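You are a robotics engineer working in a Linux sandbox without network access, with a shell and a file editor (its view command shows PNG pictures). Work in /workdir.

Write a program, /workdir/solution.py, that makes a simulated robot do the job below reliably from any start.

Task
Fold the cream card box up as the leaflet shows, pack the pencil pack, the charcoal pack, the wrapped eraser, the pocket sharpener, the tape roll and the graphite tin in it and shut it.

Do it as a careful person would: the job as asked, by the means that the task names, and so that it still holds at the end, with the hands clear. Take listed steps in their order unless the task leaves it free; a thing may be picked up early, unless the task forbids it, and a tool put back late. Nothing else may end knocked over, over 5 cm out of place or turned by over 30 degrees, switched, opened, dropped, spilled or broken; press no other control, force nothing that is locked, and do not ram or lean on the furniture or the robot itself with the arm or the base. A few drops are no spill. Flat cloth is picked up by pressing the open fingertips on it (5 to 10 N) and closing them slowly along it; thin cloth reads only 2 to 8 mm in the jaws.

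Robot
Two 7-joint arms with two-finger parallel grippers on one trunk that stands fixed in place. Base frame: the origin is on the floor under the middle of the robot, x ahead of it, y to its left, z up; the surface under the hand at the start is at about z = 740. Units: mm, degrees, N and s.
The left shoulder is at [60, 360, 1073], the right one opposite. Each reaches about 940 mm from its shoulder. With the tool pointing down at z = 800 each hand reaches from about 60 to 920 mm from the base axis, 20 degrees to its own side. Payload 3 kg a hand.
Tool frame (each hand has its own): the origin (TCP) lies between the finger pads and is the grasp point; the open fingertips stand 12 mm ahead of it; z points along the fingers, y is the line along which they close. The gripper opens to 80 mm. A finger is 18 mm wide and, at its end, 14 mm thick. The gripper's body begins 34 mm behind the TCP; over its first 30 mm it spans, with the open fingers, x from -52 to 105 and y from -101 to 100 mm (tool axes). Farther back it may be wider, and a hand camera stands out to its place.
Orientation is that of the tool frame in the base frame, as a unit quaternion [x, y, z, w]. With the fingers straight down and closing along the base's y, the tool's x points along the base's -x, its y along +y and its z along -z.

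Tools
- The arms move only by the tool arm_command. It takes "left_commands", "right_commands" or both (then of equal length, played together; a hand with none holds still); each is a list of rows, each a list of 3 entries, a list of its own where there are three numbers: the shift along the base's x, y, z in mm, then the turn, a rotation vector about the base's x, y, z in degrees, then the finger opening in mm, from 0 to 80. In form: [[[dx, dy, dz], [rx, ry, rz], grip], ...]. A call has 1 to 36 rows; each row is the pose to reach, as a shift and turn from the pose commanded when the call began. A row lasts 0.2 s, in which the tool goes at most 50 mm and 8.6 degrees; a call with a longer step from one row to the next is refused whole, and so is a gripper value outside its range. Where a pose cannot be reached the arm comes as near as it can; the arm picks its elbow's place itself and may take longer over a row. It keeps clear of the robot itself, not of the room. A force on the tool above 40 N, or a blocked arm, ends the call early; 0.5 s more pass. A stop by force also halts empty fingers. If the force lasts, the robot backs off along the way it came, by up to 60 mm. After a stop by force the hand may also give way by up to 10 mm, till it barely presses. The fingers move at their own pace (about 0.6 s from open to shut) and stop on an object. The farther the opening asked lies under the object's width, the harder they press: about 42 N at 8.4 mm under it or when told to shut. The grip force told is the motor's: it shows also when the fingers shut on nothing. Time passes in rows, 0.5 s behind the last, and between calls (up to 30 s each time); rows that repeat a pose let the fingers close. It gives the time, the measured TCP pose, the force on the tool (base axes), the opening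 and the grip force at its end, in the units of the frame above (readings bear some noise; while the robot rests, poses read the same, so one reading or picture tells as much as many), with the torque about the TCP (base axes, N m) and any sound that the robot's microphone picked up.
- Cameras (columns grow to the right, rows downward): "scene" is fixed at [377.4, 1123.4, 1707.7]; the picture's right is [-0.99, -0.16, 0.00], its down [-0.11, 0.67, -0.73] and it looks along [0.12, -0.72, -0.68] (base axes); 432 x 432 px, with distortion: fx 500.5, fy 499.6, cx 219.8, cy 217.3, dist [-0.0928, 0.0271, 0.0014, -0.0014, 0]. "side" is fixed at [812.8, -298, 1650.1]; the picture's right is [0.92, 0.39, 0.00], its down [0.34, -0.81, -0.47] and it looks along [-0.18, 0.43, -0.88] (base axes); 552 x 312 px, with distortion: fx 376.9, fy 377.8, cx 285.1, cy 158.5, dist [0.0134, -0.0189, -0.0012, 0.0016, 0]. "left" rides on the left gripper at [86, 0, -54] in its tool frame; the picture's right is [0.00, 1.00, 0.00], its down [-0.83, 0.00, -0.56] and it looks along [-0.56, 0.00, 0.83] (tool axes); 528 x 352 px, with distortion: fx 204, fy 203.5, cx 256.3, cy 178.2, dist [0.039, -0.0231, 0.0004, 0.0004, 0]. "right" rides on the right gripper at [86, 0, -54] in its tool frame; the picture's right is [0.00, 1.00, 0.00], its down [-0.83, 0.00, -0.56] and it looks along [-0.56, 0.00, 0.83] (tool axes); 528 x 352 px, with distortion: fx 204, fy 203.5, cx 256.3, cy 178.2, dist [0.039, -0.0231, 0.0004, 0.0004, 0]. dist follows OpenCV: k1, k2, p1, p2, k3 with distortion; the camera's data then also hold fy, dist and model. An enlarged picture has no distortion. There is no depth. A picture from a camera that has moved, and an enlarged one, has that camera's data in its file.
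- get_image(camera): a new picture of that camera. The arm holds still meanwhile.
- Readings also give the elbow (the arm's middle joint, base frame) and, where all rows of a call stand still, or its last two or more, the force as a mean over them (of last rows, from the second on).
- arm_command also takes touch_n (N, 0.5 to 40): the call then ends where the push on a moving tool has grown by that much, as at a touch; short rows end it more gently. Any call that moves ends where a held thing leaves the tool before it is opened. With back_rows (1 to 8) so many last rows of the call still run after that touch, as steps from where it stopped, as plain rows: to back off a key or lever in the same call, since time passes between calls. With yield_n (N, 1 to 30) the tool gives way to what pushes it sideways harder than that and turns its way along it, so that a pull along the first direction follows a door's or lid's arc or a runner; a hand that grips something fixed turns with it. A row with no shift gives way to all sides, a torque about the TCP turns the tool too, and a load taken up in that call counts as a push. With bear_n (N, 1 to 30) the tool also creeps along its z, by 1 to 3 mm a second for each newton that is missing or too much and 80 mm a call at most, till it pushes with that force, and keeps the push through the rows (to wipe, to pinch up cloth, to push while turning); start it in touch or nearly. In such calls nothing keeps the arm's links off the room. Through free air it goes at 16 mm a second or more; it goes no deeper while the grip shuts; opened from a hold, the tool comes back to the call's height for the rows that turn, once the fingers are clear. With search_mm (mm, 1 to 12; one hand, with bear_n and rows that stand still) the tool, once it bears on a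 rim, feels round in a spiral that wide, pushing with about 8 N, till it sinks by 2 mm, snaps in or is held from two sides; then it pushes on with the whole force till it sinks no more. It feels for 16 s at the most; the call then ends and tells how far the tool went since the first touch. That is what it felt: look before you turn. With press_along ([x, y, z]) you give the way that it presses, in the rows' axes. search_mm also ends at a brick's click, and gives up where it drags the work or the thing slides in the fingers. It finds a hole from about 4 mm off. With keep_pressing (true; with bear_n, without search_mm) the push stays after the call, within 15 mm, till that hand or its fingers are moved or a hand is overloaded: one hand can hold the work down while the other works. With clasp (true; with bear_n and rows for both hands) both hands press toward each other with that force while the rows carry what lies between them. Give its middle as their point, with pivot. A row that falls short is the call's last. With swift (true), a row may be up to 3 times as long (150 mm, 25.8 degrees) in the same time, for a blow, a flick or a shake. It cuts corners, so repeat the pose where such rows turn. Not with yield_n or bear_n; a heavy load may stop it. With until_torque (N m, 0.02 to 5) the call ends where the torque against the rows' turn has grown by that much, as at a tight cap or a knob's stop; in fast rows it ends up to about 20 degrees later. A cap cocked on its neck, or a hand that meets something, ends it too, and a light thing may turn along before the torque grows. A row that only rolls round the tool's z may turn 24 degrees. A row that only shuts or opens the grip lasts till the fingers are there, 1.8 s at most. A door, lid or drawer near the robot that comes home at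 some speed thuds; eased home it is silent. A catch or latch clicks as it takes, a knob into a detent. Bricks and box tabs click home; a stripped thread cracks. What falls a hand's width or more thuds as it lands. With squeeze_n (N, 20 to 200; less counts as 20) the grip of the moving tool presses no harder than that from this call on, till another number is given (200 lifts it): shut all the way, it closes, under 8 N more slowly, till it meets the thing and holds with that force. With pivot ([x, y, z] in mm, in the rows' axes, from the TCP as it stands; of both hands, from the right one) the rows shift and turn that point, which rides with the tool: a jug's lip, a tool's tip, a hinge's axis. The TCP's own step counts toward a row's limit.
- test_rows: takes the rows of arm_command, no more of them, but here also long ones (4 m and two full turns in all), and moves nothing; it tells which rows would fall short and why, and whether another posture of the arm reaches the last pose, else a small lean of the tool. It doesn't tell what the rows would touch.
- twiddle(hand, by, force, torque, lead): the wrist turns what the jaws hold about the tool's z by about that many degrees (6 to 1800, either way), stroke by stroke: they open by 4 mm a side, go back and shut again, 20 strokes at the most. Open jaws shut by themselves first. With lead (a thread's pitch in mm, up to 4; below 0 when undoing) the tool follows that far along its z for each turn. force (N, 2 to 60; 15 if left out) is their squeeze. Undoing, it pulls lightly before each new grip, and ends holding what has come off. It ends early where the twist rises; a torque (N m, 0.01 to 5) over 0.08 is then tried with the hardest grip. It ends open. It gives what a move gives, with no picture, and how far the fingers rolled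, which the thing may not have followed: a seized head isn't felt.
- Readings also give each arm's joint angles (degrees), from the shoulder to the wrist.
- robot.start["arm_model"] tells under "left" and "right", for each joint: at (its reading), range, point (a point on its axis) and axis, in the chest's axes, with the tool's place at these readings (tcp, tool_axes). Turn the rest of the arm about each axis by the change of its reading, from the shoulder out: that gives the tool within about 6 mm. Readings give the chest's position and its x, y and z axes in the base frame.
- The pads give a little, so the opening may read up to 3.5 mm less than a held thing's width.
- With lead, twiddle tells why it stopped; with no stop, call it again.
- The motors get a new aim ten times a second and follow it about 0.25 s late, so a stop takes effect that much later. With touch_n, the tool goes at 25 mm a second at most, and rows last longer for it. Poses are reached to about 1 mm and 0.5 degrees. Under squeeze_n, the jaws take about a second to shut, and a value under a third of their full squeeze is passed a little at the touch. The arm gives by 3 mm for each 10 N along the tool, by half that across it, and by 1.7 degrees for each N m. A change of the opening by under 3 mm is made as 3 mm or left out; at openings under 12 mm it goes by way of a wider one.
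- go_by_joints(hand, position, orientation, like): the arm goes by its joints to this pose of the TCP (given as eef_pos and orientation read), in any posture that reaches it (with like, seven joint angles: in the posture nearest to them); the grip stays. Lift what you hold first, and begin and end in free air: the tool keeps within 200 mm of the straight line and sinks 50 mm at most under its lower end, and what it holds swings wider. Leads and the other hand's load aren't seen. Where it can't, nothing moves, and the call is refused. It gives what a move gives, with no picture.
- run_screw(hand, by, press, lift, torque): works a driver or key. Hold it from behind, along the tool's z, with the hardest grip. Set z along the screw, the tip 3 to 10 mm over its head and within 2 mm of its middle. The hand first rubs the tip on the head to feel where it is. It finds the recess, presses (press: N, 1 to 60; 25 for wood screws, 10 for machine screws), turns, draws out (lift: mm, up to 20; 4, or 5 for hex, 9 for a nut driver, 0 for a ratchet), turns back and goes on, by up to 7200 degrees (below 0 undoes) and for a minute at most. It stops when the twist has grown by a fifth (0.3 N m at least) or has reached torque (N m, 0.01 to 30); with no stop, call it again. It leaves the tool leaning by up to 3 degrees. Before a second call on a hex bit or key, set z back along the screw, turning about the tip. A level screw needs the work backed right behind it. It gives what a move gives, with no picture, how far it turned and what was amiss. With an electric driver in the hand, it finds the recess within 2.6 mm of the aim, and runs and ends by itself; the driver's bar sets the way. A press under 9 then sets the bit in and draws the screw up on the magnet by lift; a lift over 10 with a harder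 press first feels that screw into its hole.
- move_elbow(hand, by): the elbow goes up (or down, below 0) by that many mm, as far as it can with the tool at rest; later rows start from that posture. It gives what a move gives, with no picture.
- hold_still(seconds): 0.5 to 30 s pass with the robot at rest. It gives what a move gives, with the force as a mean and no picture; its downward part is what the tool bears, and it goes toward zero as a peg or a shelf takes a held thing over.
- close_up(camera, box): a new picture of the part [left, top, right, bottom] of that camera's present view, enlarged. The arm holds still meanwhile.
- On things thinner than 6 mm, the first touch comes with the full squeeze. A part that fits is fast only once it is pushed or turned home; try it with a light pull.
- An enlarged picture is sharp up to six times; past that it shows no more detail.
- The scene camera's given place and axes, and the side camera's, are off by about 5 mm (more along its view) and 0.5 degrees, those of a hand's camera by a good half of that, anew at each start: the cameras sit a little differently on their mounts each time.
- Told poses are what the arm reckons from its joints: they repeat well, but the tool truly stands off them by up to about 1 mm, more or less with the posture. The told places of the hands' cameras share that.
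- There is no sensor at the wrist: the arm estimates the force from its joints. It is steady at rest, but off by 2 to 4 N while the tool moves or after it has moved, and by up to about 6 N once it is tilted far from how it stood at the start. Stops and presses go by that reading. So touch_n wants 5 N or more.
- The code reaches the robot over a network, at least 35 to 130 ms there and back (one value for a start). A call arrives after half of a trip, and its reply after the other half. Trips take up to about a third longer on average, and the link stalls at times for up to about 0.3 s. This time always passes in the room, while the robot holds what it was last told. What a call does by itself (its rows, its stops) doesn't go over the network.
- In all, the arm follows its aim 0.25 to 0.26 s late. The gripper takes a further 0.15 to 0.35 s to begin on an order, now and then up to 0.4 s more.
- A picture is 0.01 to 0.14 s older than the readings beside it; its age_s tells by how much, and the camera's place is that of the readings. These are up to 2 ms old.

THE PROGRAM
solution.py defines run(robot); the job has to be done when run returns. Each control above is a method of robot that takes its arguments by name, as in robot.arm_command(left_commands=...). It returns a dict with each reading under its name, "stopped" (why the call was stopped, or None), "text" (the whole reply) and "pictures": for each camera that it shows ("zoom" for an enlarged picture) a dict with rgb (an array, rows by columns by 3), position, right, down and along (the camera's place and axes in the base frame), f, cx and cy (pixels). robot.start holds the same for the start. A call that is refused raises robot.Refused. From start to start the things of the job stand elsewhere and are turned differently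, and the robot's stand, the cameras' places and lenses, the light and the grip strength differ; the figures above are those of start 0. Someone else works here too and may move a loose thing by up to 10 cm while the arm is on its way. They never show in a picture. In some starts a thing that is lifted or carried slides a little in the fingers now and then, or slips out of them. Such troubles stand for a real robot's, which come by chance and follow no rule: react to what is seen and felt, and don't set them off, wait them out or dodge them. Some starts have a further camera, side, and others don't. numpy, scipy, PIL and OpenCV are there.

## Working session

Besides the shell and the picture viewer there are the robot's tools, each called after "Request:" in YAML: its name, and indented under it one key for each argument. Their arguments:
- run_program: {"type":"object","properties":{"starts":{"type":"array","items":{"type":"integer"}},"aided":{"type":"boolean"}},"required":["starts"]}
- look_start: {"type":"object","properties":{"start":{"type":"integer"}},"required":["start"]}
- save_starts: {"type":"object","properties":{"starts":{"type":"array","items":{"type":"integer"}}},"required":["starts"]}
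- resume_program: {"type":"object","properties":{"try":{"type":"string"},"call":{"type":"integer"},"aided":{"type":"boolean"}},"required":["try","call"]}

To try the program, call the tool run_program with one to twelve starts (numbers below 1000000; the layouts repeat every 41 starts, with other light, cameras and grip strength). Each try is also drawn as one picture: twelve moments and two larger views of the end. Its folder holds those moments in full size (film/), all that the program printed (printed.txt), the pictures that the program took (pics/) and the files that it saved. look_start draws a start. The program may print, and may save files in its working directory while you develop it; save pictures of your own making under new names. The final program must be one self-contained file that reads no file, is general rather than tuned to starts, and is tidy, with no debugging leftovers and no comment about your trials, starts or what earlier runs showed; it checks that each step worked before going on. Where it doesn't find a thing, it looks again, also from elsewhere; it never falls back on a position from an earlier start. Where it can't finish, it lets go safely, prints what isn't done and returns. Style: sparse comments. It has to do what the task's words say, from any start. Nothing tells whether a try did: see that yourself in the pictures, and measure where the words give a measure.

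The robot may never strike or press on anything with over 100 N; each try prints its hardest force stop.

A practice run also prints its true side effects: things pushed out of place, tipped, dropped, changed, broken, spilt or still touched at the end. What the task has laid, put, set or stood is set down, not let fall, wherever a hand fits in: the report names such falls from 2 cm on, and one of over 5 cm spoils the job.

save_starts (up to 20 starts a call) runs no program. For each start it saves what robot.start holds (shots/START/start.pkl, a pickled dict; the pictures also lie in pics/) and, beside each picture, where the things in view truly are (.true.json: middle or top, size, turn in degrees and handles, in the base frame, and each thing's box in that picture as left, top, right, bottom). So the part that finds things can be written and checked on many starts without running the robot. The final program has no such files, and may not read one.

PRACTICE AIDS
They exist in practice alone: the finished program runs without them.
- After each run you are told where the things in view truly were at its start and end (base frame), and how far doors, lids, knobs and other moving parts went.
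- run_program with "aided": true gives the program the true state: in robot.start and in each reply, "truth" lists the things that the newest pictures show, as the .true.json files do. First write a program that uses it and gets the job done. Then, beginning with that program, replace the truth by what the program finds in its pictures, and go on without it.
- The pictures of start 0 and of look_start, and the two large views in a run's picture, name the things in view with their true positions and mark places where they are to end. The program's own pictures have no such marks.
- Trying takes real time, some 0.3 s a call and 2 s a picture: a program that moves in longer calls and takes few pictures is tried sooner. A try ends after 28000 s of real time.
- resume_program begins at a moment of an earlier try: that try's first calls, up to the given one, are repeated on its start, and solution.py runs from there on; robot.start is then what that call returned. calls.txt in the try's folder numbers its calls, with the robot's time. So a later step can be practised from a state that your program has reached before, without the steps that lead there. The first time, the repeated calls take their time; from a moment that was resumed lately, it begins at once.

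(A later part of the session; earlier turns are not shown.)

```bash
cd /workdir; cat ot.py t_.py; ls exp; ls runs | tail -8
```

```text
import pickle,json,time,sys,glob,os
for f in sorted(glob.glob('/workdir/prog/[a-z]_*.py')): exec(''.join(l for l in open(f) if not l.rstrip().endswith('#D')))
np.set_printoptions(precision=1,suppress=True,linewidth=200)
def shot(s):
    st=pickle.load(open(f'/workdir/shots/{s}/start.pkl','rb')); T={}
    for f in glob.glob(f'/workdir/shots/{s}/pics/*.true.json'): T.update({t['name']:t for t in json.load(open(f))['things']})
    V=[]
    for h in HANDS:
        R=Rotation.from_quat(st[h+'_orientation']).as_matrix()
        V.append(View(st['pictures'][h],h,vec(*st[h+'_eef_pos'])+R@TIP,R,80,np.zeros(6)))
    t=T['cream card box']
    return st,T,V,Box((*t['centre'][:2],t['yaw']))
def rviews(run):
    d=glob.glob(f'/workdir/runs/{run}*')[0]; R=pickle.load(open(d+'/views.pkl','rb'))
    F=[f for f in sorted(glob.glob(d+'/pics/*.png'),key=lambda f:int(os.path.basename(f).split('_')[0])) if not os.path.basename(f).startswith('000') and f.endswith(('left.png','right.png'))]
    F=F[-len(R):] if len(F)>len(R) else F
    for r,f in zip(R,F):
        r['picture']['rgb']=cv2.imread(f)[...,::-1]; r['file']=f
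        r['view']=View(r['picture'],r['hand'],r['tip'],r['rotation'],r['opening'],r['trim']); r['box']=Box(r['place'],r['folds'])
    return R
def draw(box,v,k=2):
    im=cv2.resize((v.rgb-5).clip(0,255).astype(np.uint8)[...,::-1],None,fx=k,fy=k,interpolation=cv2.INTER_CUBIC)
    im[cv2.resize(v.free,None,fx=k,fy=k)==0]//=2
    e=Edges(box,v); o,s=e.search(2)
    for uv,a,b in zip(e.uv,o,s): cv2.circle(im,tuple((((uv+.5)*k-.5)*16).astype(int)),20,(0,160,0) if abs(a)<1.2 and b>.05 else (0,0,255),-1,cv2.LINE_AA,4)
    return im
def grid(ims,cols,out='/tmp/m.png'):
    ims=list(ims)+[ims[0]*0]*(-len(ims)%cols)
    cv2.imwrite(out,np.vstack([np.hstack(ims[i:i+cols]) for i in range(0,len(ims),cols)]))
from ot import *
st,T,V,box=shot(2); arms={h:Arm(st,h) for h in HANDS}
class Free:
    def clearance(s,p): return 99
sur=Free()
OPEN={f'{s} {p}':90 for s in SIDE.values() for p in ('side','front ear','back ear')}
OPEN.update({'front wall':90,'wall top':80,'inner wall':100}); UP={**OPEN,'back wall':39,'flap':56}
PH={'side2':lambda:[side_paths(1,'right',True)],'side2L':lambda:[side_paths(-1,'left',True)],
 'walls':lambda:[front_paths()]+[ear_paths(m,e) for m in (-1,1) for e in (1,-1)],
 'lid':lambda:[lid_paths(),{'right':lid_paths()['right'],'left':either_way(flap_path({**OPEN,'back wall':40}))}],
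 'wings':lambda:[wing_paths(UP)],'shut':lambda:[push_paths(),tuck_paths()]}
def job(a):
    ph,x,y,yaw=a; b=Box((x,y,yaw),UP if ph in('wings','shut') else OPEN); m=99
    for c in PH[ph]():
        m=min(m,plan(arms,b,sur,c)[0])
        if m<0: break
    return m
from multiprocessing import Pool
with Pool(2) as P:
  for ph,yaws in (('walls',(0,-15,-35)),('lid',(0,-15,-35)),('shut',(0,-15,-35)),('wings',(-75,-90,-105)),('side2',(-75,-90,-105))):
    ys=(100,160,220,280,340); xs=(620,560,500,440)
    R=np.array(P.map(job,[(ph,x,y,w) for x in xs for w in yaws for y in ys])).reshape(4,3,5)
    print(ph,yaws,'y=',ys)
    for x,r in zip(xs,R): print(x,' | '.join(' '.join(f'{v:3.0f}' if v>-99 else '  -' for v in q) for q in r))
e1.py
e2.py
e3.py
e4.py
e5.py
e6.py
e7.py
kin.py
lib.py
model.py
steps.py
054_start2
055_start2
056_start2
057_start2
058_start10
058_start16
058_start25
058_start34
```

```bash
cd /workdir; cat exp/lib.py | head -120; cat exp/kin.py | sed -n 1,200p | tail -60; ls runs/057_start2 runs/058_start10; tail -5 runs/057_start2/replies.txt | cut -c1-1500
```

```text
import numpy as np, cv2, pickle, base64, json
from scipy.spatial.transform import Rotation as Rot, Slerp
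np.set_printoptions(precision=1,suppress=True,linewidth=200)
DOWN=Rot.from_quat([0,1,0,0])
def Rz(a): return Rot.from_euler('z',a,degrees=True)
def Ry(a): return Rot.from_euler('y',a,degrees=True)
def Rx(a): return Rot.from_euler('x',a,degrees=True)
def V(*a): return np.array(a,float)
sin=lambda a: np.sin(np.radians(a)); cos=lambda a: np.cos(np.radians(a))
TIP=V(0,0,12)
LOG=open('log.txt','w')
REP=open('replies.txt','w')
def log(*a): print(*a,file=LOG,flush=True)
SHORT={'right side':'Rs','left side':'Ls','right front ear':'RF','left front ear':'LF','right back ear':'RB','left back ear':'LB','front wall':'fw','wall top':'wt','inner wall':'iw','back wall':'bw','lid':'lid','left lid wing':'Lw','right lid wing':'Rw','lid flap':'flap'}
class Bot:
    def __init__(s,robot):
        s.r=robot; s.last=robot.start; s.cmd={}; s.grip={}; s.T={}; s.strict=True; s.n=0; s.now={}
        s.o=V(0,0,740); s.R=Rz(0)
        s.note(s.last)
        for h in ('left','right'):
            s.sync(h); s.grip[h]=float(np.clip(round(s.last[h+'_grip_width']),0,80))
            if s.grip[h]<4: s.grip[h]=0.0
        s.mem={}; s.states={}
        if STATE: s.__dict__.update(pickle.loads(base64.b64decode(STATE)))
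    def save(s):
        s.states[s.n]=pickle.dumps({k:getattr(s,k) for k in ('cmd','grip','n','o','R','mem','T')})
        pickle.dump(s.states,open('states.pkl','wb'))
    def pose(s,h): return np.array(s.last[h+'_eef_pos']),Rot.from_quat(s.last[h+'_orientation'])
    def sync(s,h): s.cmd[h]=s.pose(h)
    def note(s,r):
        if 'left_eef_pos' in r: s.last=r
        print(json.dumps({'n':getattr(s,'n',0),**{k:v for k,v in r.items() if k not in('pictures','arm_model')}},default=str),file=REP,flush=True)
        s.now={}
        for t in (r.get('truth') or []):
            s.T[t['name']]=t
            if 'now' in t: s.now[SHORT[t['name'][15:]]]=t['now']
        return r
    def frame(s):
        t=s.T['cream card box']; s.o=V(t['centre'][0],t['centre'][1],740); s.R=Rz(t['yaw'])
    def W(s,p,R): return s.o+s.R.apply(p)-(s.R*R).apply(TIP), s.R*R
    def local(s,h,cmd=False):
        p,R=s.cmd[h] if cmd else s.pose(h)
        return s.R.inv().apply(p+R.apply(TIP)-s.o), s.R.inv()*R
    def F(s,h): return s.R.inv().apply(s.last.get(h+'_mean force') or s.last[h+'_wrist_force'])
    def st(s,tag=''):
        t=s.T['cream card box']; c=s.R.inv().apply(V(*t['centre'])-s.o)
        log(f"{s.n:3d} {tag:10s} L{s.local('left')[0]}{s.F('left')} R{s.local('right')[0]}{s.F('right')} box{c}{t['yaw']-s.R.as_euler('zyx',degrees=True)[0]:.0f}/{t['tilt']}",' '.join(f'{k}={v:.1f}' for k,v in s.now.items() if abs(v)>0.15))
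    def err(s,h): return np.round((s.local(h)[1]*s.local(h,True)[1].inv()).as_rotvec(degrees=True),1)
    def q(s): log('     q',*[str(np.round(s.last[h+k]).astype(int).tolist()) for h in ('left','right') for k in ('_joint angles','_elbow')])
    def pic(s,c,box=None):
        s.n+=1
        r=s.note(s.r.get_image(camera=c) if box is None else s.r.close_up(camera=c,box=box)); s.save(); return r
    def joints(s,h,p,R,like=None):
        kw={} if like is None else {'like':list(like)}; s.n+=1
        r=s.note(s.r.go_by_joints(hand=h,position=[float(x) for x in p],orientation=R.as_quat().tolist(),**kw)); s.sync(h)
        if r['stopped']: log('STOP',r['stopped'])
        s.save()
        return r
    def move(s,left=None,right=None,v=40,w=8,hold=0,**kw):
        """waypoints (tip position, rotation, grip) in the box frame"""
        paths={h:(p if isinstance(p,list) else [p]) for h,p in (('left',left),('right',right)) if p is not None}
        N=max(len(p) for p in paths.values()); rows={h:[] for h in paths}
        cur={h:(*s.local(h,True),s.grip[h]) for h in paths}
        for i in range(N):
            nxt={}
            for h,p in paths.items():
                q=p[min(i,len(p)-1)]; nxt[h]=(V(*q[0]) if q[0] is not None else cur[h][0],q[1] if len(q)>1 and q[1] is not None else cur[h][1],q[2] if len(q)>2 else cur[h][2])
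            n=int(max(1,*[np.ceil(max(np.linalg.norm(nxt[h][0]-cur[h][0])/v,np.degrees((nxt[h][1]*cur[h][1].inv()).magnitude())/w)-1e-6) for h in paths]))
            for h in paths:
                rv=(nxt[h][1]*cur[h][1].inv()).as_rotvec()
                for k in range(1,n+1):
                    rows[h].append((*s.W(cur[h][0]+(nxt[h][0]-cur[h][0])*k/n,Rot.from_rotvec(rv*k/n)*cur[h][1]),nxt[h][2]))
            cur=nxt
        for h in rows: rows[h]+= [rows[h][-1]]*hold
        M=len(next(iter(rows.values())))
        for i in range(0,M,36):
            a={}
            for h in rows:
                p0,R0=s.cmd[h]
                a[h+'_commands']=[[(p-p0).tolist(),(R*R0.inv()).as_rotvec(degrees=True).tolist(),float(g)] for p,R,g in rows[h][i:i+36]]
            s.n+=1; r=s.note(s.r.arm_command(**a,**kw))
            for h in rows:
                e=rows[h][i:i+36][-1]; s.cmd[h]=e[:2]; s.grip[h]=e[2]
            extra=[l for l in r['text'].split('\n') if not l.startswith(('time_s','left_','right_','chest','left joints','right joints','stops so far'))]
            if extra: log('   >>',' | '.join(extra)[:400])
            if r['stopped'] or 'out of reach' in r['text']:
                for h in (('left','right') if r['stopped'] else rows): s.sync(h)
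                s.save()
                if s.strict and not kw.get('touch_n'): s.st('halt'); s.q(); s.pic('scene'); raise SystemError('halt')
                break
            s.save()
        return r
def tool(yaw,lean=0,roll=0):
    """tool pointing down, camera toward yaw; lean>0 moves the wrist to the camera side; roll about the camera direction"""
    return Rz(yaw)*Ry(lean)*Rx(roll)*Rz(180)*DOWN
def test(b,**poses):
    a={}
    for h,ps in poses.items():
        p0,R0=b.cmd[h]; a[h+'_commands']=[]
        for q in ps:
            p,R=b.W(V(*q[0]),q[1]); a[h+'_commands'].append([(p-p0).tolist(),(R*R0.inv()).as_rotvec(degrees=True).tolist(),q[2]])
    return b.r.test_rows(**a)
def zoom(b,c,P,half,show=False):
    """close-up round a point of the box frame"""
    if c in ('left','right'):
        p,R=b.pose(c); q=R.inv().apply(b.o+b.R.apply(P)-p)-V(86,0,-54)
        d=q@V(-.56,0,.83); u=256.3+204*q[1]/d; v=178.2+204*(q@V(-.83,0,-.56))/d; k=204*half/d
    return b.pic(c,[int(max(0,u-k)),int(max(0,v-k*2/3)),int(min(528,u+k)),int(min(352,v+k*2/3))])
        s.ax/=np.linalg.norm(s.ax,axis=1)[:,None]
        s.K=np.array([np.cross(np.eye(3),a) for a in s.ax]); s.K2=s.K@s.K; s.tool=np.array(m['tool_axes']).T
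        s.lo,s.hi=np.array(m['range']).T; s.lo[3]=30; s.lo[5]=0
    def fk(s,q):
        t=np.radians(q-s.at)[:,None,None]; r=np.eye(3)+np.sin(t)*s.K+(1-np.cos(t))*s.K2
        R=np.eye(3); P=[s.pt[0]]; A=[]
        for i in range(7):
            A.append(R@s.ax[i]); R=R@r[i]; P.append(P[-1]+R@(s.pt[i+1]-s.pt[i]))
        return np.array(P),np.array(A),R@s.tool
    def follow(s,q,p,R,free=np.ones(7),n=60):
        q=np.array(q,float); R=R.as_matrix()
        for i in range(n):
            P,A,M=s.fk(q); e=np.r_[p-P[7],300*Rot.from_matrix(R@M.T).as_rotvec()]; d=np.linalg.norm(e)
            if d<2: return q
            J=np.c_[np.cross(A,P[7]-P[:7]),300*A].T*free
            q+=np.degrees(J.T@np.linalg.solve(J@J.T+100*np.eye(6),e*min(1,70/d)))
    def seed(s,p,R,q3):
        q=V(np.degrees(np.arctan2(s.sign*p[1]-360,p[0]-60))-q3*.6,35,q3,110,0,40,0)
        q[6]=-s.sign*0; M=s.fk(q)[2]; z=Rot.from_matrix(M.T@R.as_matrix()).as_rotvec(degrees=True)[2]
        q[6]=z*np.sign(s.fk(q)[1][6]@M[:,2])
        q=s.follow(q,p,R,V(1,1,0,1,1,1,1))
        if q is not None: q[6]=(q[6]+225)%360-225
        return q
    def room(s,q): return np.minimum(q-s.lo,s.hi-q).min()
    def links(s,q):
        P,A,M=s.fk(q); n=-s.sign*A[5]; f=A[4]*np.sign(A[4]@(P[4]-P[3])); z=M[:,2]; w=P[5]; u=np.linspace(0,1,6)[:,None]
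        C=[(w-n*10,w+n*80,50),(w+n*85,w+n*60-f*190,38),(w-f*200,w-f*390,62),(P[6]-z*150,P[6]-z*20,72),(w,P[6]-z*107,48)]
        return np.vstack([np.c_[a+(b-a)*u,np.full(6,r)] for a,b,r in C])
ARM={h:Arm(h) for h in AM}
def gap(a,b): return (np.linalg.norm(a[:,None,:3]-b[None,:,:3],axis=2)-a[:,None,3]-b[None,:,3]).min()
def postures(b,h,paths,q3s=(0,15,30,45)):
    """for each path and elbow: (room, path index, first joints, link spheres on the way)"""
    out=[]; A=ARM[h]
    for k,path in enumerate(paths):
        W=[b.W(V(*p[0]),p[1]) for p in path]
        for q3 in q3s:
            Q=[A.seed(*W[0],q3)]
            for w in W[1:]:
                if Q[-1] is not None: Q.append(A.follow(Q[-1],*w))
            if Q[-1] is None: continue
            out.append((min(A.room(q) for q in Q),k,Q[0],np.vstack([A.links(q) for q in Q])))
    return out
def stage(b,**paths):
    """choose the best of the paths for each hand and go to its first pose"""
    C={h:postures(b,h,p) for h,p in paths.items()}
    for h in ARM:
        if h not in C: q=np.array(b.last[h+'_joint angles']); C[h]=[(99,None,q,ARM[h].links(q))]
    sc=lambda l,r: min(l[0],15)+min(r[0],15)+.5*min(gap(l[3],r[3]),60)-.03*(abs(l[2][2]-15)+abs(r[2][2]-15))+3*min(0,l[0]-4,r[0]-4)
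    l,r=max(((l,r) for l in C['left'] for r in C['right']),key=lambda x:sc(*x))
    log('     stage room',round(l[0]),round(r[0]),'gap',round(gap(l[3],r[3])),l[1],r[1],l[2].round(),r[2].round())
    pick={'left':l,'right':r}
    now={h:ARM[h].links(np.array(b.last[h+'_joint angles'])) for h in ARM}
    order=sorted(paths,key=lambda h:-gap(ARM[h].links(pick[h][2]),now['left' if h=='right' else 'right']))
    for h in order:
        q=paths[h][pick[h][1]][0]; b.joints(h,*b.W(V(*q[0]),q[1]),pick[h][2])
    b.move(**{h:paths[h][pick[h][1]][0] for h in paths})
    return {h:pick[h][1] for h in paths}
def flip(path): return [(p[0],p[1]*Rz(180),*p[2:]) for p in path]
def both(path): return [path,flip(path)]
def up(q,z=110): return (V(*q[0])+V(0,0,z),*q[1:])
runs/057_start2:
calls.txt
film
film.png
log.txt
pics
printed.txt
replies.txt
solution.py
states.pkl

runs/058_start10:
calls.txt
film
film.png
log.txt
pics
printed.txt
replies.txt
solution.py
states.pkl
views.pkl
{"n": 339, "stopped": null, "text": "time_s: 661.6\nleft_eef_pos: [555.9, 330.0, 897.3]\nleft_orientation: [0.133, 0.989, -0.059, -0.005]\nleft_wrist_force: [1.3, -1.8, 0.0]\nleft_mean force: [1.33, -1.76, 0.09]\nleft_torque: [0.35, 0.16, 0.04]\nleft_grip_width: 69.7\nleft_grasp_force: 0.0\nleft_joint angles: [3.5, 8.2, -1.2, 136.9, 11.6, 36.6, -22.4]\nleft_elbow: [187.1, 354.0, 1373.9]\nright_eef_pos: [504.4, 137.0, 799.3]\nright_orientation: [0.719, 0.551, 0.336, -0.259]\nright_wrist_force: [-1.0, -0.9, -0.3]\nright_mean force: [-1.04, -0.91, -0.3]\nright_torque: [0.37, -0.2, -0.28]\nright_grip_width: 50.3\nright_grasp_force: 0.1\nright_joint angles: [45.1, 39.6, 2.9, 107.4, 122.5, 23.6, 35.2]\nright_elbow: [244.0, -169.9, 1264.0]\nright joints allow a turn about the tool's z of: [160.0, -300.0]\nchest position: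 [0.1, 0.0, 1073.0]\nchest axes: [[1.0, 0.0, 0.0], [0.0, 1.0, 0.0], [0.0, 0.0, 1.0]]\nstops so far: 1, the hardest at 45 N", "time_s": 661.6, "left_eef_pos": [555.9, 330.0, 897.3], "left_orientation": [0.133, 0.989, -0.059, -0.005], "left_wrist_force": [1.3, -1.8, 0.0], "left_mean force": [1.33, -1.76, 0.09], "left_torque": [0.35, 0.16, 0.04], "left_grip_width": 69.7, "left_grasp_force": 0.0, "left_joint angles": [3.5, 8.2, -1.2, 136.9, 11.6, 36.6, -22.4], "left_elbow": [187.1, 354.0, 1373.9], "right_eef_pos": [504.4, 137.0, 799.3], "right_orientation": [0.719, 0.551, 0.336, -0.259], "right_wrist_force": [-1.0, -0.9, -0.3], "right_mean force": [-1.04, -0.91, -0.3], "
{"n": 340, "stopped": null, "text": "time_s: 663.6\nleft_eef_pos: [556.1, 330.1, 897.3]\nleft_orientation: [0.133, 0.989, -0.059, -0.005]\nleft_wrist_force: [1.1, -1.9, -0.5]\nleft_torque: [0.36, 0.12, 0.07]\nleft_grip_width: 69.7\nleft_grasp_force: 0.1\nleft_joint angles: [3.5, 8.2, -1.2, 136.9, 11.6, 36.6, -22.4]\nleft_elbow: [187.1, 354.0, 1373.9]\nright_eef_pos: [504.0, 137.2, 896.8]\nright_orientation: [0.719, 0.551, 0.336, -0.258]\nright_wrist_force: [1.3, -2.8, -1.6]\nright_torque: [0.61, -0.19, -0.06]\nright_grip_width: 50.3\nright_grasp_force: 0.1\nright_joint angles: [43.4, 27.4, 6.0, 113.0, 109.6, 19.1, 49.7]\nright_elbow: [213.1, -203.9, 1316.0]\nright joints allow a turn about the tool's z of: [70.0, -270.0]\nchest position: [0.2, 0.0, 1073.0]\nchest axes: [[1.0, 0.0, -0.0001], [0.0, 1.0, 0.0], [0.0001, 0.0, 1.0]]\nstops so far: 1, the hardest at 45 N", "time_s": 663.6, "left_eef_pos": [556.1, 330.1, 897.3], "left_orientation": [0.133, 0.989, -0.059, -0.005], "left_wrist_force": [1.1, -1.9, -0.5], "left_torque": [0.36, 0.12, 0.07], "left_grip_width": 69.7, "left_grasp_force": 0.1, "left_joint angles":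 [3.5, 8.2, -1.2, 136.9, 11.6, 36.6, -22.4], "left_elbow": [187.1, 354.0, 1373.9], "right_eef_pos": [504.0, 137.2, 896.8], "right_orientation": [0.719, 0.551, 0.336, -0.258], "right_wrist_force": [1.3, -2.8, -1.6], "right_torque": [0.61, -0.19, -0.06], "right_grip_width": 50.3, "right_grasp_force": 0.1, "right_joint angles": [43.4, 27.4, 6.0, 113.0, 109.6, 19.1, 49.7
{"n": 341, "stopped": null, "text": "taken", "taken": "", "truth": [{"name": "cream card box", "centre": [520.0, 196.0, 741.0], "size": [203.0, 153.0, 3.0], "yaw": -15.0, "tilt": 0, "foot_top_z": [740.0, 743.0]}, {"name": "pencil pack", "centre": [531.0, 237.0, 751.0], "size": [135.0, 28.0, 17.0], "yaw": 165.0, "tilt": 0, "foot_top_z": [743.0, 760.0]}, {"name": "cream card box inside", "top": [520.0, 198.0, 743.0], "size": [176.0, 116.0], "yaw": -15.0}, {"name": "charcoal pack", "centre": [532.0, 237.0, 768.0], "size": [100.0, 26.0, 17.0], "yaw": 165.0, "tilt": 0, "foot_top_z": [760.0, 777.0]}, {"name": "wrapped eraser", "centre": [474.0, 163.0, 751.0], "size": [46.0, 24.0, 16.0], "yaw": 166.0, "tilt": 0, "foot_top_z": [743.0, 759.0]}, {"name": "pocket sharpener", "centre": [546.0, 146.0, 753.0], "size": [40.0, 28.0, 20.0], "yaw": 163.0, "tilt": 0, "foot_top_z": [743.0, 763.0]}, {"name": "tape roll", "centre": [485.0, 204.0, 752.0], "size": [46.0, 44.0, 18.0], "yaw": 166.0, "tilt": 0, "foot_top_z": [743.0, 761.0]}, {"name": "graphite tin", "centre": [557.0, 186.0, 752.0], "size": [40.0, 40.0, 19.0], "yaw": 164.0, "tilt": 0, "foot_top_z": [743.0, 762.0]}, {"name": "cream card box wall top", "centre": [500.0, 125.0, 789.0], "moves": "turns", "axis": [-0.97, 0.26, 0.0], "pivot": [500.0, 122.0, 788.0], "now": 79.4, "shut_open": [90.0, 0.0]}, {"name": "cream card box lid", "centre": [521.0, 203.0, 785.0], "moves":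 "turns", "axis": [0.97, -0.26, 0.0], "pivot": [540.0, 272.0, 788.0]
{"n": 343, "stopped": null, "text": "taken", "taken": "", "truth": [{"name": "cream card box", "centre": [520.0, 196.0, 741.0], "size": [203.0, 153.0, 3.0], "yaw": -15.0, "tilt": 0, "foot_top_z": [740.0, 743.0]}, {"name": "pencil pack", "centre": [531.0, 237.0, 751.0], "size": [135.0, 28.0, 17.0], "yaw": 165.0, "tilt": 0, "foot_top_z": [743.0, 760.0]}, {"name": "cream card box inside", "top": [520.0, 198.0, 743.0], "size": [176.0, 116.0], "yaw": -15.0}, {"name": "charcoal pack", "centre": [532.0, 237.0, 768.0], "size": [100.0, 26.0, 17.0], "yaw": 165.0, "tilt": 0, "foot_top_z": [760.0, 777.0]}, {"name": "wrapped eraser", "centre": [474.0, 163.0, 751.0], "size": [46.0, 24.0, 16.0], "yaw": 166.0, "tilt": 0, "foot_top_z": [743.0, 759.0]}, {"name": "pocket sharpener", "centre": [546.0, 146.0, 753.0], "size": [40.0, 28.0, 20.0], "yaw": 163.0, "tilt": 0, "foot_top_z": [743.0, 763.0]}, {"name": "tape roll", "centre": [485.0, 204.0, 752.0], "size": [46.0, 44.0, 18.0], "yaw": 166.0, "tilt": 0, "foot_top_z": [743.0, 761.0]}, {"name": "graphite tin", "centre": [557.0, 186.0, 752.0], "size": [40.0, 40.0, 19.0], "yaw": 164.0, "tilt": 0, "foot_top_z": [743.0, 762.0]}, {"name": "cream card box wall top", "centre": [500.0, 125.0, 789.0], "moves": "turns", "axis": [-0.97, 0.26, 0.0], "pivot": [500.0, 122.0, 788.0], "now": 79.4, "shut_open": [90.0, 0.0]}, {"name": "cream card box lid", "centre": [521.0, 203.0, 785.0], "moves": "turns", "axis": [0.97, -0.26, 0.0], "pivot": [540.0, 272.0, 788.0]
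{"n": 344, "stopped": null, "text": "taken", "taken": "", "truth": [{"name": "cream card box", "centre": [520.0, 196.0, 741.0], "size": [203.0, 153.0, 3.0], "yaw": -15.0, "tilt": 0, "foot_top_z": [740.0, 743.0]}, {"name": "pencil pack", "centre": [531.0, 237.0, 751.0], "size": [135.0, 28.0, 17.0], "yaw": 165.0, "tilt": 0, "foot_top_z": [743.0, 760.0]}, {"name": "cream card box inside", "top": [520.0, 198.0, 743.0], "size": [176.0, 116.0], "yaw": -15.0}, {"name": "charcoal pack", "centre": [532.0, 237.0, 768.0], "size": [100.0, 26.0, 17.0], "yaw": 165.0, "tilt": 0, "foot_top_z": [760.0, 777.0]}, {"name": "wrapped eraser", "centre": [474.0, 163.0, 751.0], "size": [46.0, 24.0, 16.0], "yaw": 166.0, "tilt": 0, "foot_top_z": [743.0, 759.0]}, {"name": "pocket sharpener", "centre": [546.0, 146.0, 753.0], "size": [40.0, 28.0, 20.0], "yaw": 163.0, "tilt": 0, "foot_top_z": [743.0, 763.0]}, {"name": "tape roll", "centre": [485.0, 204.0, 752.0], "size": [46.0, 44.0, 18.0], "yaw": 166.0, "tilt": 0, "foot_top_z": [743.0, 761.0]}, {"name": "graphite tin", "centre": [557.0, 186.0, 752.0], "size": [40.0, 40.0, 19.0], "yaw": 164.0, "tilt": 0, "foot_top_z": [743.0, 762.0]}, {"name": "cream card box wall top", "centre": [500.0, 125.0, 789.0], "moves": "turns", "axis": [-0.97, 0.26, 0.0], "pivot": [500.0, 122.0, 788.0], "now": 79.4, "shut_open": [90.0, 0.0]}, {"name": "cream card box lid", "centre": [521.0, 203.0, 785.0], "moves": "turns", "axis": [0.97, -0.26, 0.0], "pivot": [540.0, 272.0, 788.0]
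```

View /workdir/start0/pics/000_scene.png

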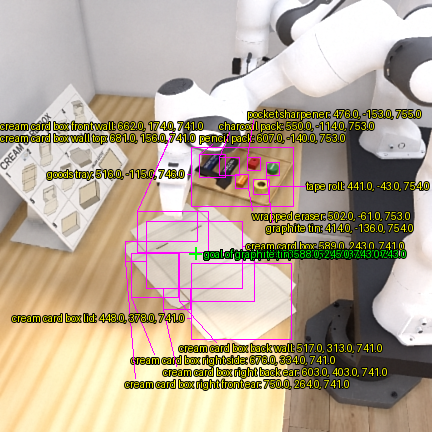

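```bash
cd /workdir; for r in 041 043 047; do echo "--- $r"; awk '/^def run/{f=1} f' runs/${r}_start2/solution.py | head -24 | cut -c1-200; cut -c1-190 runs/${r}_start2/log.txt | tail -18; done
```

```text
--- 041
def run(robot):
    b=Bot(robot); X=28
    def S(t): b.st(t); log('      ',b.last['right_grip_width'],b.last['right_grasp_force'])
    S('0')
    b.move(right=(None,None,40),hold=3); b.st('open')
    b.move(right=((X,-73,150),),left=((-34,85,150),),v=25); b.st('up')
    b.move(left=((0,180,200),tool(180),80),right=((60,-20,150),tool(0),80)); b.pic('left'); b.pic('right'); b.pic('scene'); b.st('end')
138 0          L[-32.7  85.    4.5][-1.   3.3 28.3] R[ 27.8 -72.4  16.3][-1.1  0.6 -1.3] box[1.7 1.5 2. ]-0/0 iw=109.9 fw=90.0 wt=70.2 LB=86.2 RF=89.6 Rs=90.1 Ls=90.1
       9.2 26.4
139 open       L[-32.7  85.1   4.2][ 0.3 -2.   4.9] R[ 27.5 -72.5  16.4][ 2.1  0.7 -1.5] box[1.7 1.5 1. ]-0/0 iw=108.5 fw=89.7 wt=69.7 LB=86.2 RF=89.6 Rs=90.1 Ls=90.1
140 up         L[-30.6  86.7 160.8][ 1.  -1.7 -0.1] R[ 27.8 -73.6 149.4][ 0.6  0.5 -2.1] box[1.7 1.5 2. ]-0/0 wt=69.8 iw=108.4 fw=89.8 RF=89.6 LB=86.2 Rs=90.1 RB=86.0
144 end        L[  4.  181.7 210.6][ 0.7 -0.5  0.6] R[ 59.9 -20.4 149.6][-0.4  0.2  0. ] box[1.7 1.5 2. ]-0/0 wt=69.8 Rs=90.1 iw=108.4 fw=89.8 RB=86.0 LF=89.6 Ls=90.1
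--- 043
def run(robot):
    b=Bot(robot); b.frame(); b.sync('left'); b.strict=False
    def S(t): b.st(t); log('      ',b.last['right_grip_width'],b.last['right_grasp_force'])
    b.move(right=((60,-120,200),tool(0),80))
    L=[((56,20,62),tool(90,20),80),((56,-45,62),tool(90,0),80),((-56,-45,62),tool(90,0),80),((-56,20,62),tool(90,20),80)]
    stage(b,left=[[up(L[0])]+L])
    for q in L:
        b.move(left=q,hold=1); S('look'); zoom(b,'left',V(q[0][0],-69,6),35)
     stage room 20 99 gap -67 0 None [  -8.   18.   15.  119.   21.   49. -113.] [  28.   36.   17.   87.  -12.   59. -117.]
148 look       L[55.7 19.9 62.7][ 0.2 -0.7  1.3] R[  59.7 -120.3  199.7][ 0.4  0.9 -1.2] box[0. 0. 2.]-0/0 Rs=90.1 RB=86.0 wt=69.8 iw=108.4 fw=89.8 LB=86.2 Ls=90.1
       79.9 0.0
   >> left hand out of reach, approached as far as the arm can: row 2 (row 2: the arm would meet the other arm; short by 16.0 mm and 5.0 degrees)
150 look       L[56.1 -8.3 62.5][ 0.1 -1.   0.5] R[  59.6 -120.8  199.8][ 0.1  1.9 -1.6] box[0. 0. 2.]-0/0 Rs=90.1 wt=69.8 RB=86.0 iw=108.4 fw=89.8 LF=89.6 LB=86.2
       79.9 0.0
   >> left hand out of reach, approached as far as the arm can: row 1 (row 1: the arm would meet the other arm; short by 37.0 mm and 4.0 degrees)
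152 look       L[54.2 -9.4 62.4][ 0.7 -0.7  1. ] R[  59.4 -120.2  199.7][-0.1  1.9 -1.6] box[0. 0. 2.]-0/0 Rs=90.1 wt=69.8 iw=108.4 RB=86.0 fw=89.8 LF=89.6 LB=86.2
       79.9 0.0
154 look       L[-56.7  20.2  62.1][ 1.4 -0.9  1. ] R[  59.4 -120.3  199.8][-0.1  2.6 -1.3] box[0. 0. 2.]-0/0 Ls=90.1 LB=86.2 LF=89.6 wt=69.8 iw=108.4 fw=89.8 RB=86.0
       79.9 0.1
--- 047
def run(robot):
    b=Bot(robot); b.sync('left'); b.sync('right'); b.strict=False
    def S(t): b.st(t); log('      ',b.last['right_grip_width'],b.last['right_grasp_force'])
    b.move(left=((-34,85,10),),v=4); b.move(left=((-34,200,100),))
    p=b.local('right')[0]
    b.move(right=(p,None,0),hold=6,squeeze_n=20); S('sq20')
    for d in (3,6,9,12,15,17):
        b.move(right=(p-V(0,0,d),),v=2,hold=3); S(f'{d}')
        if b.F('right')[2]>31: break
    b.move(right=(p-V(0,0,3),),v=3,hold=1); S('back')
    b.move(right=(None,None,30),hold=3); S('open')
    b.move(right=((28,-73,70),),v=15); S('up')
       9.2 21.9
143 6          L[-34.3 200.4  99.7][ 0.4 -1.9  0.8] R[ 28.3 -71.5  16.2][ 0.2 -1.5  8.2] box[2.6 1.7 2. ]-0/0 iw=109.5 fw=90.0 wt=70.6 RF=89.6 Rs=90.1 Lw=0.2
       9.2 21.9
144 9          L[-34.4 200.2  99.9][ 0.4 -1.9  0.8] R[ 28.4 -71.3  16.2][-2.  -5.7 14.2] box[2.4 2.7 2. ]-0/0 iw=109.2 fw=90.0 wt=70.9 RF=89.6 Rs=90.1 Lw=0.2
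       9.2 22.1
145 12         L[-34.4 200.2  99.9][ 0.3 -1.9  0.9] R[ 28.8 -70.8  15.8][-1.4 -5.3 17.9] box[2.4 2.7 2. ]-0/0 iw=104.7 fw=89.9 wt=75.6 RF=89.6 Rs=90.1 Lw=0.2
       9.5 22.7
   >> heard: click, click
146 15         L[-34.5 200.2 100. ][ 0.4 -1.9  0.8] R[ 28.8 -70.8  15.3][-2.7 -7.5 22.4] box[2.4 2.7 2. ]-0/0 iw=100.1 fw=90.4 wt=80.4 RF=89.8 Rs=90.1 Lw=0.2
       9.5 22.7
147 17         L[-34.5 200.2 100. ][ 0.3 -2.   0.7] R[ 29.  -70.   12.8][-2.  -5.4 21.7] box[2.1 3.7 2. ]-0/0 iw=99.8 fw=89.9 wt=80.7 RF=89.6 Rs=90.1 Lw=0.2
       9.5 22.9
148 back       L[-34.1 200.4  99.6][ 0.2 -2.   0.8] R[ 27.7 -72.6  12.6][ 0.7  1.  -0.8] box[0.7 1.2 2. ]-0/0 fw=89.6 iw=99.6 wt=80.9 RF=89.6 Rs=90.1 Lw=0.2
       9.5 22.6
149 open       L[-34.1 200.5  99.6][ 0.2 -2.   0.7] R[ 27.7 -72.6  12.5][ 0.7  1.  -1. ] box[0.7 1.2 2. ]-0/0 fw=89.5 iw=98.5 wt=80.5 RF=89.6 Rs=90.1 Lw=0.2
       30.3 0.0
150 up         L[-34.1 200.5  99.5][ 0.2 -1.9  0.7] R[ 28.  -72.9  69.1][ 1.  -0.  -0.7] box[0.7 1.2 2. ]-0/0 wt=80.5 iw=98.5 fw=89.5 RF=89.6 Rs=90.1 Lw=0.2
       30.3 0.0
```

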